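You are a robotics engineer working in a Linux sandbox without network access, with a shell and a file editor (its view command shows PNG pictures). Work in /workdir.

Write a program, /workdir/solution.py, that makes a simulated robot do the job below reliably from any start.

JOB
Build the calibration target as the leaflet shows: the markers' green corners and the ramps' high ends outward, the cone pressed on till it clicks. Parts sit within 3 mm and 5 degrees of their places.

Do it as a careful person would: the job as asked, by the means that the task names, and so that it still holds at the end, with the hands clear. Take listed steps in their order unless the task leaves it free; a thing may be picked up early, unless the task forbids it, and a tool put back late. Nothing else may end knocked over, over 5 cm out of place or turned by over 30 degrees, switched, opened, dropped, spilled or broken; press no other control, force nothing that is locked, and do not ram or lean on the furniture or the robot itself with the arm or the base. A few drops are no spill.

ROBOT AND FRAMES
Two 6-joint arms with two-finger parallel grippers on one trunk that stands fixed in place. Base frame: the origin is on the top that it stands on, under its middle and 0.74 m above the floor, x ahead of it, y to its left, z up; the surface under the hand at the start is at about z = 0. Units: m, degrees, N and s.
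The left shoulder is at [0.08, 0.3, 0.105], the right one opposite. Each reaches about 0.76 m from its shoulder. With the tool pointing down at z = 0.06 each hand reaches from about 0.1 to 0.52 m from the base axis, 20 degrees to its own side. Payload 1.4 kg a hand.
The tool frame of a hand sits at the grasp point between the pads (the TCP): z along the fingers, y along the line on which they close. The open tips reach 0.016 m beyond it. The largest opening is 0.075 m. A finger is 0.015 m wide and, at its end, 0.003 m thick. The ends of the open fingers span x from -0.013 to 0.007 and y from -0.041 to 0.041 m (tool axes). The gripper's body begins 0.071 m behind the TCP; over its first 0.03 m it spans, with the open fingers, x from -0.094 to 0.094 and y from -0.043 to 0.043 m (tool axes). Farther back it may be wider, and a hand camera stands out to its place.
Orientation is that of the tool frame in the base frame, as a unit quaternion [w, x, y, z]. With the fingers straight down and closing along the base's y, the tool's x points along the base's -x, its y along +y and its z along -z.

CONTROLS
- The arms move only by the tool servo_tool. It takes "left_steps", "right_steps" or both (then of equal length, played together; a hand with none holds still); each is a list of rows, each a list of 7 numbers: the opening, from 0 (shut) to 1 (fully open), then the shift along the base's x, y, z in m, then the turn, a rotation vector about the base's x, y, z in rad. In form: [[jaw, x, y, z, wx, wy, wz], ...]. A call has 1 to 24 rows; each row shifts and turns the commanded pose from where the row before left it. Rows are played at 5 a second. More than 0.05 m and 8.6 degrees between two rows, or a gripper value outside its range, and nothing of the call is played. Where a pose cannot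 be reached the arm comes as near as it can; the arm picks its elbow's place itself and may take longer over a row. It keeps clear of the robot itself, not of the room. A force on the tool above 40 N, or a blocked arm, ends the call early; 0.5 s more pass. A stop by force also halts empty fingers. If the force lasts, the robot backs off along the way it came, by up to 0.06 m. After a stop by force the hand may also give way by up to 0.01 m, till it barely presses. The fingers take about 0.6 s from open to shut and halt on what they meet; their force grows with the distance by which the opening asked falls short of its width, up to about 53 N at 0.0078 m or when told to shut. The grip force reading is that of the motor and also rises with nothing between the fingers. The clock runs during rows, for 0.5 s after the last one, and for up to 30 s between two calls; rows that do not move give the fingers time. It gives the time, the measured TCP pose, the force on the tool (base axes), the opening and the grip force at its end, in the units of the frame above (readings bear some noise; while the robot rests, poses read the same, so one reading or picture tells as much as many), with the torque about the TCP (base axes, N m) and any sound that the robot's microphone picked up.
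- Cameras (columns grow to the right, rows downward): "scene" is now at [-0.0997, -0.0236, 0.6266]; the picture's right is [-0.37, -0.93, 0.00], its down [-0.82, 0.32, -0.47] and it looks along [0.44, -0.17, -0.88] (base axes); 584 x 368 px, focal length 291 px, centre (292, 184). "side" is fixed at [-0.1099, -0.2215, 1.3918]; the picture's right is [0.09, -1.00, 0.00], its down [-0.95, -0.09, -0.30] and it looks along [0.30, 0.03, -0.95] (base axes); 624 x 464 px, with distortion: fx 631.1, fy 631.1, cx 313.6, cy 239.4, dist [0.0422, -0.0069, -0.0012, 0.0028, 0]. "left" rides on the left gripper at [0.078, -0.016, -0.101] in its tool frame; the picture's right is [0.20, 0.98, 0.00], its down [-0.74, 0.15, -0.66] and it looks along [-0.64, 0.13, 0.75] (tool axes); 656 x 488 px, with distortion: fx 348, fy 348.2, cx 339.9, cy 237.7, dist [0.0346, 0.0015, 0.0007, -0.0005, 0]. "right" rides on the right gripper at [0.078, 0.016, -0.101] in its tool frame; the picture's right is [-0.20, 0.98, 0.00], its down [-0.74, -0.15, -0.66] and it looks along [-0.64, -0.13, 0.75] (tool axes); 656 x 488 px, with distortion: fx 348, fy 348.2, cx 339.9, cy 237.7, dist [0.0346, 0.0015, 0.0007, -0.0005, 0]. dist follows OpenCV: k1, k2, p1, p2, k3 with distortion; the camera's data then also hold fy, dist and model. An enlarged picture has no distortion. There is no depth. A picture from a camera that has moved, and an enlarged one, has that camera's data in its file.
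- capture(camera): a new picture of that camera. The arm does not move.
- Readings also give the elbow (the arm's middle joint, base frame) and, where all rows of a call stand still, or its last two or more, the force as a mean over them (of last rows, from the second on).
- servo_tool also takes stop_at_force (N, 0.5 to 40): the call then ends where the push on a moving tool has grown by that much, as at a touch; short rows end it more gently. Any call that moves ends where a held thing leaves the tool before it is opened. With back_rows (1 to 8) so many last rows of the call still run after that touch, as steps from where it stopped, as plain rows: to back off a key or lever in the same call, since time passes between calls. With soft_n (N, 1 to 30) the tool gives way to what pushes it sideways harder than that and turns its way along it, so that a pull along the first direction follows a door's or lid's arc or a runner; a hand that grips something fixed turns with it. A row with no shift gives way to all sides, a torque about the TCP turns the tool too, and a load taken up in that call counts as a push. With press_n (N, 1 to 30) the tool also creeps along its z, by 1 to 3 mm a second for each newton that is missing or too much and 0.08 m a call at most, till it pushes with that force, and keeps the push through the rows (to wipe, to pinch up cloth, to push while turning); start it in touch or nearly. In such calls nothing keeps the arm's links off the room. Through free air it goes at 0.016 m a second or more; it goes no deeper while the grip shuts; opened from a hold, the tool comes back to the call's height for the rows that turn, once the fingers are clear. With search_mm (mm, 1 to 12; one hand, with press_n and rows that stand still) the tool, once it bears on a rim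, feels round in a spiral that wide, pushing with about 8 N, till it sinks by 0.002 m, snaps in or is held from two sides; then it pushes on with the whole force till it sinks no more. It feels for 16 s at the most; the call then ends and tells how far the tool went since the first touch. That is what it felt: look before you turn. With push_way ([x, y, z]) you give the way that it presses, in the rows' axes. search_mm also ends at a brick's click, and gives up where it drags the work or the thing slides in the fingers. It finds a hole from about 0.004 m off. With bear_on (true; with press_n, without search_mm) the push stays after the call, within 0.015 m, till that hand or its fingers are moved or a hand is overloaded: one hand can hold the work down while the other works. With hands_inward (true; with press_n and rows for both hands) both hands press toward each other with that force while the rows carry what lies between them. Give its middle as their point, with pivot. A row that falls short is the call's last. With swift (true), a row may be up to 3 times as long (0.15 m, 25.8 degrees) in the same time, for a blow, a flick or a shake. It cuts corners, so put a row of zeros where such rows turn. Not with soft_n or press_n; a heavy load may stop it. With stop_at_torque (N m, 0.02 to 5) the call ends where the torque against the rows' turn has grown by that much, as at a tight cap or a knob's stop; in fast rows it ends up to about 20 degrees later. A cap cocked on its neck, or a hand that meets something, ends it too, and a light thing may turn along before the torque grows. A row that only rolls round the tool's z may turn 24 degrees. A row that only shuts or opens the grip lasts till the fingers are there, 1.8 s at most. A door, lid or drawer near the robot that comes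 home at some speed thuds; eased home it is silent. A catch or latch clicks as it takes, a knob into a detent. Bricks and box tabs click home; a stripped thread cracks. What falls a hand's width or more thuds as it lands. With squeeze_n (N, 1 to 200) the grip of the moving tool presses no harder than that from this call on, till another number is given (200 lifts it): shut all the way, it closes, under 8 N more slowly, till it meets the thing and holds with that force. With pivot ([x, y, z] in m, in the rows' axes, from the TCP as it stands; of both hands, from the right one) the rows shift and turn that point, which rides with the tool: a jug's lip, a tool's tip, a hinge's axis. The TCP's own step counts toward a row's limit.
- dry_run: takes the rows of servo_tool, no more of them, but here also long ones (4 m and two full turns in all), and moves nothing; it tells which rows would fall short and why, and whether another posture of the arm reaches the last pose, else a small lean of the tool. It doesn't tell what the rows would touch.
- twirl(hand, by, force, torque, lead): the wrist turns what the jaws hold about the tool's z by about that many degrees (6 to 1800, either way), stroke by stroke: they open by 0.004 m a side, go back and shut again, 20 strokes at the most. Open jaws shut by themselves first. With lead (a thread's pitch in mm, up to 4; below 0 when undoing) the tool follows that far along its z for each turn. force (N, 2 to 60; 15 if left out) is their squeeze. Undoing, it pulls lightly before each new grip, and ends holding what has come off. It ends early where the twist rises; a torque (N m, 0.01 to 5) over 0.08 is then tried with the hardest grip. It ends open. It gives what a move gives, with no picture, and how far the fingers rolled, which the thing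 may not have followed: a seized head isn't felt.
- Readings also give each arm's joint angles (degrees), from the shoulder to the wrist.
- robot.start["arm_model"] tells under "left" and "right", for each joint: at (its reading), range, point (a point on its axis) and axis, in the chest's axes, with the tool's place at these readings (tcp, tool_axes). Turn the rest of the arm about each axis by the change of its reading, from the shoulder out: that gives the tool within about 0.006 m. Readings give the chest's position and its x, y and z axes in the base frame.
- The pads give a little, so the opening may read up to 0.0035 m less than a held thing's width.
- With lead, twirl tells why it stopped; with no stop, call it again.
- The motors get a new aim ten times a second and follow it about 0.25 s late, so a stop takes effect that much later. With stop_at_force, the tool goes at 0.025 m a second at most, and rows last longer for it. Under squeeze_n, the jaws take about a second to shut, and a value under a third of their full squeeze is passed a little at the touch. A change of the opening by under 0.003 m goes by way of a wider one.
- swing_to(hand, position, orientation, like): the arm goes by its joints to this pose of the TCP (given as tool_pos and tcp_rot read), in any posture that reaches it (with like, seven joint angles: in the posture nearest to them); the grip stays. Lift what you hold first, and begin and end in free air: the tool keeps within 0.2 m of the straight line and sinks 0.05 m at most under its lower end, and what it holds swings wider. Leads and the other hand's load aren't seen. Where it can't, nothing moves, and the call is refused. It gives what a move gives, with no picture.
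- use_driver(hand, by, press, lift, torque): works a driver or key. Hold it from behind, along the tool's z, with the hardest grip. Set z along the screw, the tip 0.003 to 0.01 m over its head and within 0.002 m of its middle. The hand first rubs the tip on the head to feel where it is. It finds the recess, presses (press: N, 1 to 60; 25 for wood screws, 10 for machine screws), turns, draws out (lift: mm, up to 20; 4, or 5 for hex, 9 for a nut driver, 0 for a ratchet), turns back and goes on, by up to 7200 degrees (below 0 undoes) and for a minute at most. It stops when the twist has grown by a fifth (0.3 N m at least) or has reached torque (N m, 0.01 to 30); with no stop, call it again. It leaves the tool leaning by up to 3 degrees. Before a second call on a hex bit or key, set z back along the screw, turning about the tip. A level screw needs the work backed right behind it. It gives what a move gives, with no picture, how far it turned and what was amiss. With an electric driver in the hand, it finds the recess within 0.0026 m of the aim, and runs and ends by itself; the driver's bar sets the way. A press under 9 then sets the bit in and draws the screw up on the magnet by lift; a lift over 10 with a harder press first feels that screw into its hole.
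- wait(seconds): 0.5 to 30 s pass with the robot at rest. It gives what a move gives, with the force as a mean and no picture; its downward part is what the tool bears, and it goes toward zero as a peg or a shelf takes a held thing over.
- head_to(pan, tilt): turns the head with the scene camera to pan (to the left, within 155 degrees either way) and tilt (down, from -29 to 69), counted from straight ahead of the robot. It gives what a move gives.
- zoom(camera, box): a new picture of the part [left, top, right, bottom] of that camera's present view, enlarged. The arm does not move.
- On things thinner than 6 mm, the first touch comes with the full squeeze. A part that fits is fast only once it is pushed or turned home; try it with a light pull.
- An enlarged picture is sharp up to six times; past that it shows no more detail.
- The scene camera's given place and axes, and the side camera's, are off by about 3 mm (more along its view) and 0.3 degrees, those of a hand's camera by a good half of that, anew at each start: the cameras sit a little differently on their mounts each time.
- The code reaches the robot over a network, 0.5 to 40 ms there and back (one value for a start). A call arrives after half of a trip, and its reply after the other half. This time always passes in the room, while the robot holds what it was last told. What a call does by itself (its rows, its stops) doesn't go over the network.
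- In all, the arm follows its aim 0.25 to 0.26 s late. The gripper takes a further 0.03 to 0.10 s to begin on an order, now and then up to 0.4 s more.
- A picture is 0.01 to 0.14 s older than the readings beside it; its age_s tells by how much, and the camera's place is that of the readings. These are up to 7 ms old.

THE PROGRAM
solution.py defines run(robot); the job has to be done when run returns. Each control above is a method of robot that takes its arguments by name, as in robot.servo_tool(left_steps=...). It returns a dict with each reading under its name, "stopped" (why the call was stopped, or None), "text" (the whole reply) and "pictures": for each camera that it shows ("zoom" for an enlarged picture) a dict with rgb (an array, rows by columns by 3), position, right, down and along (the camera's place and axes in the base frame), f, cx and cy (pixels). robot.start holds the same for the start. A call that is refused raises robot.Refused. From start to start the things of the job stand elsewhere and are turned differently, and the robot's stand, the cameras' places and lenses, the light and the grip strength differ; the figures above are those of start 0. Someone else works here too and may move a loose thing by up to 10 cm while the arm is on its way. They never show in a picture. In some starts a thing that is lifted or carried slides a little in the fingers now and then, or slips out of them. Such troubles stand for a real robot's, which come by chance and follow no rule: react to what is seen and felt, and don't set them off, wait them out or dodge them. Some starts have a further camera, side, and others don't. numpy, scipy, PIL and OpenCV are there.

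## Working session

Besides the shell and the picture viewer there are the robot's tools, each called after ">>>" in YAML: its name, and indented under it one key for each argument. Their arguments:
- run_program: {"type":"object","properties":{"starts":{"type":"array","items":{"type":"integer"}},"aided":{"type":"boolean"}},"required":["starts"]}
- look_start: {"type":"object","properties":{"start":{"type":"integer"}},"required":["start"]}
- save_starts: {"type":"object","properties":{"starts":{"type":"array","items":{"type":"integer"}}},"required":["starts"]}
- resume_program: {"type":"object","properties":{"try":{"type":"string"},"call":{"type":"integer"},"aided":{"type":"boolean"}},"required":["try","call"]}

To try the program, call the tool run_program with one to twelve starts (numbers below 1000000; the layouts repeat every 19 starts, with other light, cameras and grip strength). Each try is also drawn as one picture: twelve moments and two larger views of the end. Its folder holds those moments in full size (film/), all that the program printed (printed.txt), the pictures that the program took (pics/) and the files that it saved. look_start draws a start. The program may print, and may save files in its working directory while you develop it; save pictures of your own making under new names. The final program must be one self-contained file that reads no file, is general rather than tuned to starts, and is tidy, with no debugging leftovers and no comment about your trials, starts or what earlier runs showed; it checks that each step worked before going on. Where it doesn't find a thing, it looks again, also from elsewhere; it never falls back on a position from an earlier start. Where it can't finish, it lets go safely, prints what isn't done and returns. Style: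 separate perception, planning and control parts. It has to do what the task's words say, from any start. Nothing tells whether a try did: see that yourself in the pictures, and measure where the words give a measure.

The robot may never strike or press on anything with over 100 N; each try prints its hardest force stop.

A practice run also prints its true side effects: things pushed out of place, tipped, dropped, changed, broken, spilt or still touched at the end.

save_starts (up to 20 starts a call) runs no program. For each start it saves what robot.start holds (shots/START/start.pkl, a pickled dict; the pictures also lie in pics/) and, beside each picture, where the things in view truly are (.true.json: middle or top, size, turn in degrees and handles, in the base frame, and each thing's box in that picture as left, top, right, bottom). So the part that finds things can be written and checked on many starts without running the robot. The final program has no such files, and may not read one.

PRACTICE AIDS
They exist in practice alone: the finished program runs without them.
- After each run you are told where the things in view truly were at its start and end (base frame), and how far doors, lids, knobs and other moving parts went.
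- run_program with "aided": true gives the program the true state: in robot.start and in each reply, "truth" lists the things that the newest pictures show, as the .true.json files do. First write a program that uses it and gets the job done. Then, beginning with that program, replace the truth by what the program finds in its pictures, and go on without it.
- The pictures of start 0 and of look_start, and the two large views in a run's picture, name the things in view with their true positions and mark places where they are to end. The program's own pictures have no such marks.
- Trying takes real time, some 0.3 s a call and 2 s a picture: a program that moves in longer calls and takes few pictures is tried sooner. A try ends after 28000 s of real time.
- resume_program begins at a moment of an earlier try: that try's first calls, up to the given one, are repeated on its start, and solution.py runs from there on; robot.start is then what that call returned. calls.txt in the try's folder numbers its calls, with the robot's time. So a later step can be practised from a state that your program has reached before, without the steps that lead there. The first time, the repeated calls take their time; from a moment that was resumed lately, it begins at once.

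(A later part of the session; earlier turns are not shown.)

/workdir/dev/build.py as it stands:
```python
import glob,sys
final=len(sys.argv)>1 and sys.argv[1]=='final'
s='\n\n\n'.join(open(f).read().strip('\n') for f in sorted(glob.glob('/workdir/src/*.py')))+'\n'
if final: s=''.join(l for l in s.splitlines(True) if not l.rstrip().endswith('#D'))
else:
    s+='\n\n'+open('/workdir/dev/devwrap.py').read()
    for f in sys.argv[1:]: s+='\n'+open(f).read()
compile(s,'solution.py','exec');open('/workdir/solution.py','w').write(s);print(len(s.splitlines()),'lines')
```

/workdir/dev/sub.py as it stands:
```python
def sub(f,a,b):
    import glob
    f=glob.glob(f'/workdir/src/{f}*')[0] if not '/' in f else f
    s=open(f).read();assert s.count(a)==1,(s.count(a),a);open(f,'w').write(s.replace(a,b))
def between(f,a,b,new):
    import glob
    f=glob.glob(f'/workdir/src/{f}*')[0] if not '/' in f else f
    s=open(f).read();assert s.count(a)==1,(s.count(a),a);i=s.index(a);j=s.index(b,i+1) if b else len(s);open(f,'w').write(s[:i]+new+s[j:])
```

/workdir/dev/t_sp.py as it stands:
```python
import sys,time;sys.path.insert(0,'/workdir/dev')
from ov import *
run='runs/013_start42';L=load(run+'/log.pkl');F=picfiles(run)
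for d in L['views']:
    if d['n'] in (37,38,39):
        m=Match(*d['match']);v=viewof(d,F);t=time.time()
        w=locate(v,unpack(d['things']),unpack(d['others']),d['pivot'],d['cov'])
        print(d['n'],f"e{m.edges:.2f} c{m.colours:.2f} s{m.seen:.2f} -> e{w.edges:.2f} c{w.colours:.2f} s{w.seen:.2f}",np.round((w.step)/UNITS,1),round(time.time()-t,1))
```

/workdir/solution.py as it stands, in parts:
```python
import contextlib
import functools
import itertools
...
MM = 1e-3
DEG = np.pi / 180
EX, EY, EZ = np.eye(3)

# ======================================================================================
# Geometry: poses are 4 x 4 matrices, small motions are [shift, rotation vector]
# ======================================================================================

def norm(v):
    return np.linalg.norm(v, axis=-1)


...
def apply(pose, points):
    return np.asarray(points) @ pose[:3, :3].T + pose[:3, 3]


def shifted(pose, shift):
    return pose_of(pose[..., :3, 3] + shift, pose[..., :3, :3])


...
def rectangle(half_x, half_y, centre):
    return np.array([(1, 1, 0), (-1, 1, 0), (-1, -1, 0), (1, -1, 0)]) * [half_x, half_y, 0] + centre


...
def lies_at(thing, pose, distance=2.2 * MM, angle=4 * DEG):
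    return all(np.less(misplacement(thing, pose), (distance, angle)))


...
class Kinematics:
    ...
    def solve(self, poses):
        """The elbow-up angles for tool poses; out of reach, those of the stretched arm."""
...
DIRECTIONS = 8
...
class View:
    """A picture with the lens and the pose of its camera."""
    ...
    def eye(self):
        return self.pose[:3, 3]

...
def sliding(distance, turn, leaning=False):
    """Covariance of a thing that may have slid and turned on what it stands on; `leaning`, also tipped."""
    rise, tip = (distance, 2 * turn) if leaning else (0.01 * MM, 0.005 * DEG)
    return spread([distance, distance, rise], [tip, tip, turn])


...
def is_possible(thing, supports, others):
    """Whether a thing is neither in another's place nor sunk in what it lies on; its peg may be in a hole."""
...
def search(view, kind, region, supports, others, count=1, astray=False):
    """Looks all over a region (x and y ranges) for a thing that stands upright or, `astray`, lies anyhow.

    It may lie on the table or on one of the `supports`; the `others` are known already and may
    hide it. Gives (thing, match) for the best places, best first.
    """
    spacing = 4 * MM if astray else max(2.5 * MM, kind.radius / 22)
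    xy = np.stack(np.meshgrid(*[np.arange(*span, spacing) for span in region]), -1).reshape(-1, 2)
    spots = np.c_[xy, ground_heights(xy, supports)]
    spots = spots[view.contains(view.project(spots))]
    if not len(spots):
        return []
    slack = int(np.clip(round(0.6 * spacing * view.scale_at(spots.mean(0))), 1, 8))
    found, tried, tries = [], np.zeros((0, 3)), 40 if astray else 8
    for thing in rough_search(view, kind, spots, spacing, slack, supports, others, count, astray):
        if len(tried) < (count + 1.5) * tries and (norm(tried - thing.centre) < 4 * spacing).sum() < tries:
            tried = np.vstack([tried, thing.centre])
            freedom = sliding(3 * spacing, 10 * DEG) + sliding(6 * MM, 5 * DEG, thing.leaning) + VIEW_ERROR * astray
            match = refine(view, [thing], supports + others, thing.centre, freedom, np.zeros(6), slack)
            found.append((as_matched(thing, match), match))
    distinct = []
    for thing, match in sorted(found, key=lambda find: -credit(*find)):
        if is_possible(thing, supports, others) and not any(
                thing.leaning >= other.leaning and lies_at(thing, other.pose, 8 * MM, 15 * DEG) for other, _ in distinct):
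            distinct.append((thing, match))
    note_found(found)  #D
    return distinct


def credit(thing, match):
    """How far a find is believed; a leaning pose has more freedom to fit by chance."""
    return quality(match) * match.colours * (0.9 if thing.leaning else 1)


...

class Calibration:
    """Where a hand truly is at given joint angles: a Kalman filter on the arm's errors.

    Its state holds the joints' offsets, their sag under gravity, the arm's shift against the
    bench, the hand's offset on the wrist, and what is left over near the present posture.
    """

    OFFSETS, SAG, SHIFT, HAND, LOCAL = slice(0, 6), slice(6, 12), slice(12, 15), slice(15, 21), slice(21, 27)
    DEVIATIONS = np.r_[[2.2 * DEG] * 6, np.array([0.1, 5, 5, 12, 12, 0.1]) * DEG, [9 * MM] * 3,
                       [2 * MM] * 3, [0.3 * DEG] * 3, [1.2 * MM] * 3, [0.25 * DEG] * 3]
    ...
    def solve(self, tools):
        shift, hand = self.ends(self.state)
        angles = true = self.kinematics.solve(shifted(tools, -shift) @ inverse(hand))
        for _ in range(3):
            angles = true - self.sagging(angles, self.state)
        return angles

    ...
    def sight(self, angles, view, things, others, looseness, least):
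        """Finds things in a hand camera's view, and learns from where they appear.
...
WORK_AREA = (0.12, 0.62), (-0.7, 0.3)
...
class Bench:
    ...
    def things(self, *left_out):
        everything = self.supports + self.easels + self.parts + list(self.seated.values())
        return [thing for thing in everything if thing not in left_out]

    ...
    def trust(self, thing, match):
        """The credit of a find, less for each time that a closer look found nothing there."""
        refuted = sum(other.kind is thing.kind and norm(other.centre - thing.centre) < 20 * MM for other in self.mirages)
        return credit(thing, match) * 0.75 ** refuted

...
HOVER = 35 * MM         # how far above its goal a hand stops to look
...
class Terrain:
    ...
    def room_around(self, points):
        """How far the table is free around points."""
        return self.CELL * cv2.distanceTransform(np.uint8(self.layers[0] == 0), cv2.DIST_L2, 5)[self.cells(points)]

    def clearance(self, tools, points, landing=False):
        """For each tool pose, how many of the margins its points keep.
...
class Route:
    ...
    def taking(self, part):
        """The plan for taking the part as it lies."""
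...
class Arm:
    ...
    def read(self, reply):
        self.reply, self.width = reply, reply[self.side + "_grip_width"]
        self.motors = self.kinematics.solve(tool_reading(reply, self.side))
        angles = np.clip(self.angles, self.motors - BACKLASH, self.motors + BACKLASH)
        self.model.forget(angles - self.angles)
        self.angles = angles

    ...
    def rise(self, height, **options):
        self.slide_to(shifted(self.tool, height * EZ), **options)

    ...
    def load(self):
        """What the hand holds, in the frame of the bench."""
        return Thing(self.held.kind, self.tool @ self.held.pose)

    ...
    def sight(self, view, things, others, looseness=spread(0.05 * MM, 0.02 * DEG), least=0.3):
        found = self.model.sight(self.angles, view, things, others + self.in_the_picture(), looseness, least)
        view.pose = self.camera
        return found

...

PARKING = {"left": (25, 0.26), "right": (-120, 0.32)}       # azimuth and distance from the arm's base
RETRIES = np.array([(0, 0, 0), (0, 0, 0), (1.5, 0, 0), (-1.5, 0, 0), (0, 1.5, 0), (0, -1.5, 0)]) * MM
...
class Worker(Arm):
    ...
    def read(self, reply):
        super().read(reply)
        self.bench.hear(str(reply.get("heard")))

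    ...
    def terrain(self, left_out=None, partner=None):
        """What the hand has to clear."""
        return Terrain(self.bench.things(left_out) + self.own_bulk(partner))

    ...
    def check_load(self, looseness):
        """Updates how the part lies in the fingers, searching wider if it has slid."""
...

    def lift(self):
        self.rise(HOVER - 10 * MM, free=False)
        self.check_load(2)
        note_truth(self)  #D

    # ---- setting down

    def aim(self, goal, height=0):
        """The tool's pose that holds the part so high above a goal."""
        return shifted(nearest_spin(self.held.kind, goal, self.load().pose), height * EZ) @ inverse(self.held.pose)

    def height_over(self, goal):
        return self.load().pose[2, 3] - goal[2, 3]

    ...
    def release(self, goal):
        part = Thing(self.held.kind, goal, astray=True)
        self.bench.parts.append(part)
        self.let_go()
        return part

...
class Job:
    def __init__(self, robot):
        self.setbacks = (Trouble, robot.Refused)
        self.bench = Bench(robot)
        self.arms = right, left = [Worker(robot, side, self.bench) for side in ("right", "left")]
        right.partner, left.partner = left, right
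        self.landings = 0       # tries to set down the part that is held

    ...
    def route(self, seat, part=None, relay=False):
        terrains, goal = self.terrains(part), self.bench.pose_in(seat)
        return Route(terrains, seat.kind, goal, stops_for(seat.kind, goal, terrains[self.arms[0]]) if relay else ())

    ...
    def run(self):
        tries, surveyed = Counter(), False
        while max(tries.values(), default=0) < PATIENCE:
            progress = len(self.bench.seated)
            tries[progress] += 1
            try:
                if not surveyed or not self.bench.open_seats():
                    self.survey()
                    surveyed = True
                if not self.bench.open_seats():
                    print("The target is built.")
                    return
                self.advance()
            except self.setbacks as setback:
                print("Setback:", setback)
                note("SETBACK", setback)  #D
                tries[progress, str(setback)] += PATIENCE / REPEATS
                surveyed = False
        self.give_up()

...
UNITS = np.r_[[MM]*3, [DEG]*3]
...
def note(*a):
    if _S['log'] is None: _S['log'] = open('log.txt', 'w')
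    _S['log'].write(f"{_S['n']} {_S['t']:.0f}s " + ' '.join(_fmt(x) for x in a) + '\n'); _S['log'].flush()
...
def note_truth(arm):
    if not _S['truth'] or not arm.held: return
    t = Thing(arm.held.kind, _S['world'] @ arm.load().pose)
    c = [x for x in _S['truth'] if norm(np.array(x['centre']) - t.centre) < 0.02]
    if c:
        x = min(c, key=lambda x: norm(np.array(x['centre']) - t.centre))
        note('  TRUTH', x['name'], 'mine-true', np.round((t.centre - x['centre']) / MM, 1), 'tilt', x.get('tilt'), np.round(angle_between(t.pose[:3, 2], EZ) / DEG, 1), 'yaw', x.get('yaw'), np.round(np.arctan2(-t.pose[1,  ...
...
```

View /workdir/view/a.png

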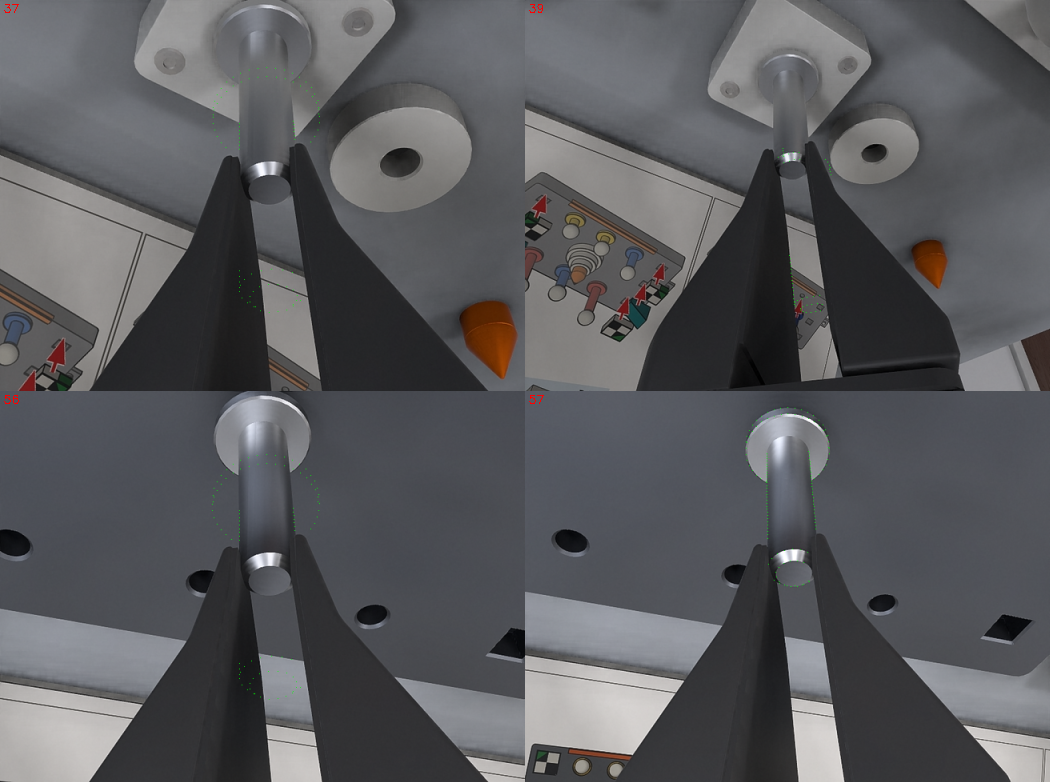

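```bash
cd /workdir && python3 - <<'EOF'
import sys; sys.path.insert(0,'dev')
from sub import *
sub('55','''    def lift(self):
        self.rise(HOVER - 10 * MM, free=False)
        self.check_load(2)
        note_truth(self)  #D
''','''    def lift(self):
        """Lifts the part; if it stays behind as the fingers rise, they let go of it."""
        place = self.load().pose
        self.rise(HOVER - 10 * MM, free=False)
        self.check_load(2)
        note("lifted", self.height_over(place))  #D
        note_truth(self)  #D
        if self.height_over(place) < 4 * MM:
            self.release(place)
''')
sub('60','''        self.setbacks = (Trouble, robot.Refused)
''','''        self.setbacks = (Trouble, robot.Refused, ValueError)     # the last from a fit with nothing to go on
''')
sub('60','''                note("SETBACK", setback)  #D
''','''                note("SETBACK", setback, _tb.format_exc() if isinstance(setback, ValueError) else "")  #D
''')
sub('10','''import contextlib
''','''"""Builds the calibration target on its base plate, as the leaflet shows.

Perception matches the known shapes of the kit to the pictures: the head's camera finds the things,
and a hand's camera tells where that hand truly is and how a part lies in its fingers. Planning
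picks the arm, the grasp and a free path, with stops on the way where one grasp does not do.
Control leads the soft joints by their friction, and checks each grasp and each seat by sight;
the cone counts as fitted once its click is heard.
"""

import contextlib
''')
sub('35','''class Calibration:
''','''# ======================================================================================
# Perception: where the hands truly are, and what lies on the bench
# ======================================================================================

class Calibration:
''')
sub('55','''PARKING = {''','''# ======================================================================================
# Control: taking parts and setting them in
# ======================================================================================

PARKING = {''')
EOF
python3 dev/build.py final && cat > dev/unused.py <<'EOF'
import ast,re,collections
s=open('/workdir/solution.py').read();t=ast.parse(s)
words=collections.Counter()
for n in ast.walk(t):
    if isinstance(n,ast.Name) and isinstance(n.ctx,ast.Load): words[n.id]+=1
    if isinstance(n,ast.Attribute) and isinstance(n.ctx,ast.Load): words[n.attr]+=1
for n in ast.walk(t):
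    names=[]
    if isinstance(n,(ast.FunctionDef,ast.ClassDef)): names=[n.name]
    if isinstance(n,ast.Name) and isinstance(n.ctx,ast.Store): names=[n.id]
    if isinstance(n,ast.Attribute) and isinstance(n.ctx,ast.Store): names=[n.attr]
    if isinstance(n,ast.alias): names=[n.asname or n.name]
    for x in names:
        if not words[x] and not x.startswith('_'): print('unused',x,n.lineno)
for f in ast.walk(t):
    if isinstance(f,ast.FunctionDef):
        loads={n.id for n in ast.walk(f) if isinstance(n,ast.Name) and isinstance(n.ctx,ast.Load)}
        stores={n.id for n in ast.walk(f) if isinstance(n,ast.Name) and isinstance(n.ctx,ast.Store)}|{a.arg for a in f.args.args}
        for x in stores-loads-{'_','self'}: print('local unused',f.name,x)
for i,l in enumerate(s.splitlines()):
    if len(l)>124: print('long',i+1,len(l))
    if re.search(r'\bnote|#D|UNITS',l): print('debug',i+1,l)
EOF
python3 dev/unused.py; python3 dev/build.py
```

```text
2098 lines
local unused contour eye
long 665 128
long 1339 130
long 1927 125
2212 lines
```

```bash
cd /workdir && python3 dev/build.py final >/dev/null && awk 'length>120 {print NR": "$0}' solution.py
```

```text
259:     def __init__(self, name, solids, marks=NO_EDGES, paint=None, symmetry=360, heading=180, holds=(), depth=0, recess=0):
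578:         return self.SQUARE + np.stack([first * azimuth, lean, elbow, pitch - lean - elbow, fifth * sway, sixth * roll], -1)
590:         hand = np.vstack([rectangle(30, 60, [0, 0, 30]), rectangle(120, 75, [0, 0, -60]), rectangle(120, 65, [0, 0, -140])])
665:         before = cv2.warpAffine(earlier.image, np.c_[gain * np.eye(2), self.middle - gain * earlier.middle], self.size.tolist())
724:             slopes = [np.sqrt(np.abs(float(np.cos(a) ** 2) * xx + float(np.sin(a) ** 2) * yy + float(np.sin(2 * a)) * xy))
959:                 thing.leaning >= other.leaning and lies_at(thing, other.pose, 8 * MM, 15 * DEG) for other, _ in distinct):
973:     return np.mean([credit(thing, match) - 0.005 * match.step @ np.linalg.solve(freedom, match.step) for match in matches])
1224:         refuted = sum(other.kind is thing.kind and norm(other.centre - thing.centre) < 20 * MM for other in self.mirages)
1235:             if self.trust(thing, match) > least and all(norm(thing.centre - other.centre) > 25 * MM for other in chosen):
1303:         placed = np.float32(points) @ np.float32(tools[:, :3, :3]).transpose(0, 2, 1) + np.float32(tools[:, None, :3, 3])
1339:         posture += 0.2 * angles[0, :, 5] ** 2 + 40 * tools[:, 2, 1] ** 2 + (np.arccos(-tools[:, 2, 2].clip(-1)) / (28 * DEG)) ** 2
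1652:             view = View(self.robot.zoom(camera=self.side, box=np.r_[corner, corner + size].tolist())["pictures"]["zoom"])
1774:         found = self.sight(view, [part], self.bench.things(part), sliding(distance, distance * DEG / MM, part.leaning), 0.4)
1785:         finds = [part] + [thing for thing, _ in search(view, part.kind, region, bench.supports, others, astray=True)[:7]]
1926:         tools = shifted(tools[tools[:, 1, 3] < WORK_AREA[1][1] - 0.05], (2 * MM - apply(tools[0], points)[:, 2].min()) * EZ)
1927:         tool = tools[np.argmax(terrain.clearance(shifted(tools, HOVER * EZ), points) + terrain.room_around(tools[:, :3, 3]))]
2015:         plans = [[self.route(seat, part).taking(part) for part in parts] for seat in seats if seat.kind is seats[0].kind]
```

```bash
cd /workdir && python3 - <<'EOF'
import sys; sys.path.insert(0,'dev')
from sub import *
sub('20','''paint=None, symmetry=360, heading=180, holds=(), depth=0, recess=0):''','''paint=None,
                 symmetry=360, heading=180, holds=(), depth=0, recess=0):''')
sub('25','''        return self.SQUARE + np.stack([first * azimuth, lean, elbow, pitch - lean - elbow, fifth * sway, sixth * roll], -1)
''','''        turns = [first * azimuth, lean, elbow, pitch - lean - elbow, fifth * sway, sixth * roll]
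        return self.SQUARE + np.stack(turns, -1)
''')
sub('25','''        hand = np.vstack([rectangle(30, 60, [0, 0, 30]), rectangle(120, 75, [0, 0, -60]), rectangle(120, 65, [0, 0, -140])])
''','''        hand = np.vstack([rectangle(30, 60, 30 * EZ), rectangle(120, 75, -60 * EZ), rectangle(120, 65, -140 * EZ)])
''')
sub('30','''        before = cv2.warpAffine(earlier.image, np.c_[gain * np.eye(2), self.middle - gain * earlier.middle], self.size.tolist())
''','''        warp = np.c_[gain * np.eye(2), self.middle - gain * earlier.middle]
        before = cv2.warpAffine(earlier.image, warp, self.size.tolist())
''')
sub('30','''            slopes = [np.sqrt(np.abs(float(np.cos(a) ** 2) * xx + float(np.sin(a) ** 2) * yy + float(np.sin(2 * a)) * xy))
                      for a in np.arange(DIRECTIONS) * np.pi / DIRECTIONS]
''','''            slopes = [np.sqrt(np.abs(np.cos(a) ** 2 * xx + np.sin(a) ** 2 * yy + np.sin(2 * a) * xy))
                      for a in np.float32(np.arange(DIRECTIONS) * np.pi / DIRECTIONS)]
''')
sub('30','''        if is_possible(thing, supports, others) and not any(
                thing.leaning >= other.leaning and lies_at(thing, other.pose, 8 * MM, 15 * DEG) for other, _ in distinct):
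''','''        rivals = [other.pose for other, _ in distinct if thing.leaning >= other.leaning]
        if is_possible(thing, supports, others) and not any(lies_at(thing, pose, 8 * MM, 15 * DEG) for pose in rivals):
''')
sub('30','''    return np.mean([credit(thing, match) - 0.005 * match.step @ np.linalg.solve(freedom, match.step) for match in matches])
''','''    return np.mean([credit(thing, m) - 0.005 * m.step @ np.linalg.solve(freedom, m.step) for m in matches])
''')
sub('37','''        refuted = sum(other.kind is thing.kind and norm(other.centre - thing.centre) < 20 * MM for other in self.mirages)
''','''        refuted = sum(old.kind is thing.kind and norm(old.centre - thing.centre) < 20 * MM for old in self.mirages)
''')
sub('37','''            if self.trust(thing, match) > least and all(norm(thing.centre - other.centre) > 25 * MM for other in chosen):
''','''            apart = all(norm(thing.centre - other.centre) > 25 * MM for other in chosen)
            if apart and self.trust(thing, match) > least:
''')
sub('40','''        placed = np.float32(points) @ np.float32(tools[:, :3, :3]).transpose(0, 2, 1) + np.float32(tools[:, None, :3, 3])
''','''        tools = np.float32(tools)
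        placed = np.float32(points) @ tools[:, :3, :3].transpose(0, 2, 1) + tools[:, None, :3, 3]
''')
sub('40','''        posture += 0.2 * angles[0, :, 5] ** 2 + 40 * tools[:, 2, 1] ** 2 + (np.arccos(-tools[:, 2, 2].clip(-1)) / (28 * DEG)) ** 2
''','''        roll, bank, lean = angles[0, :, 5], tools[:, 2, 1], np.arccos(-tools[:, 2, 2].clip(-1))
        posture += 0.2 * roll ** 2 + 40 * bank ** 2 + (lean / (28 * DEG)) ** 2
''')
sub('50','''            view = View(self.robot.zoom(camera=self.side, box=np.r_[corner, corner + size].tolist())["pictures"]["zoom"])
''','''            reply = self.robot.zoom(camera=self.side, box=np.r_[corner, corner + size].tolist())
            view = View(reply["pictures"]["zoom"])
''')
sub('55','''        found = self.sight(view, [part], self.bench.things(part), sliding(distance, distance * DEG / MM, part.leaning), 0.4)
''','''        looseness = sliding(distance, distance * DEG / MM, part.leaning)
        found = self.sight(view, [part], self.bench.things(part), looseness, 0.4)
''')
sub('55','''        finds = [part] + [thing for thing, _ in search(view, part.kind, region, bench.supports, others, astray=True)[:7]]
''','''        rivals = search(view, part.kind, region, bench.supports, others, astray=True)
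        finds = [part] + [thing for thing, _ in rivals[:7]]
''')
sub('55','''        tools = shifted(tools[tools[:, 1, 3] < WORK_AREA[1][1] - 0.05], (2 * MM - apply(tools[0], points)[:, 2].min()) * EZ)
        tool = tools[np.argmax(terrain.clearance(shifted(tools, HOVER * EZ), points) + terrain.room_around(tools[:, :3, 3]))]
''','''        lowest = apply(tools[0], points)[:, 2].min()
        tools = shifted(tools[tools[:, 1, 3] < WORK_AREA[1][1] - 0.05], (2 * MM - lowest) * EZ)
        room = terrain.clearance(shifted(tools, HOVER * EZ), points) + terrain.room_around(tools[:, :3, 3])
        tool = tools[room.argmax()]
''')
sub('60','''        plans = [[self.route(seat, part).taking(part) for part in parts] for seat in seats if seat.kind is seats[0].kind]
''','''        alike = [seat for seat in seats if seat.kind is seats[0].kind]
        plans = [[self.route(seat, part).taking(part) for part in parts] for seat in alike]
''')
EOF
python3 dev/build.py final >/dev/null && awk 'length>120 {print NR": "$0}' solution.py; python3 dev/unused.py; python3 dev/t_sp.py; python3 -c "import numpy; print(numpy.__version__)"; python3 dev/build.py
```

```text
local unused contour eye
37 e0.12 c1.00 s0.59 -> e0.12 c1.00 s0.59 [0.1 0.3 0.7 0.6 0.1 0. ] 0.2
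38 e0.31 c1.00 s0.43 -> e0.62 c1.00 s0.83 [ -1.   -0.2 -25.1   0.2   0.1   0. ] 0.4
39 e0.38 c1.00 s0.27 -> e0.49 c1.00 s0.83 [ -0.1   0.4 -25.7   0.7  -1.    0. ] 0.5
2.3.5
2224 lines
```

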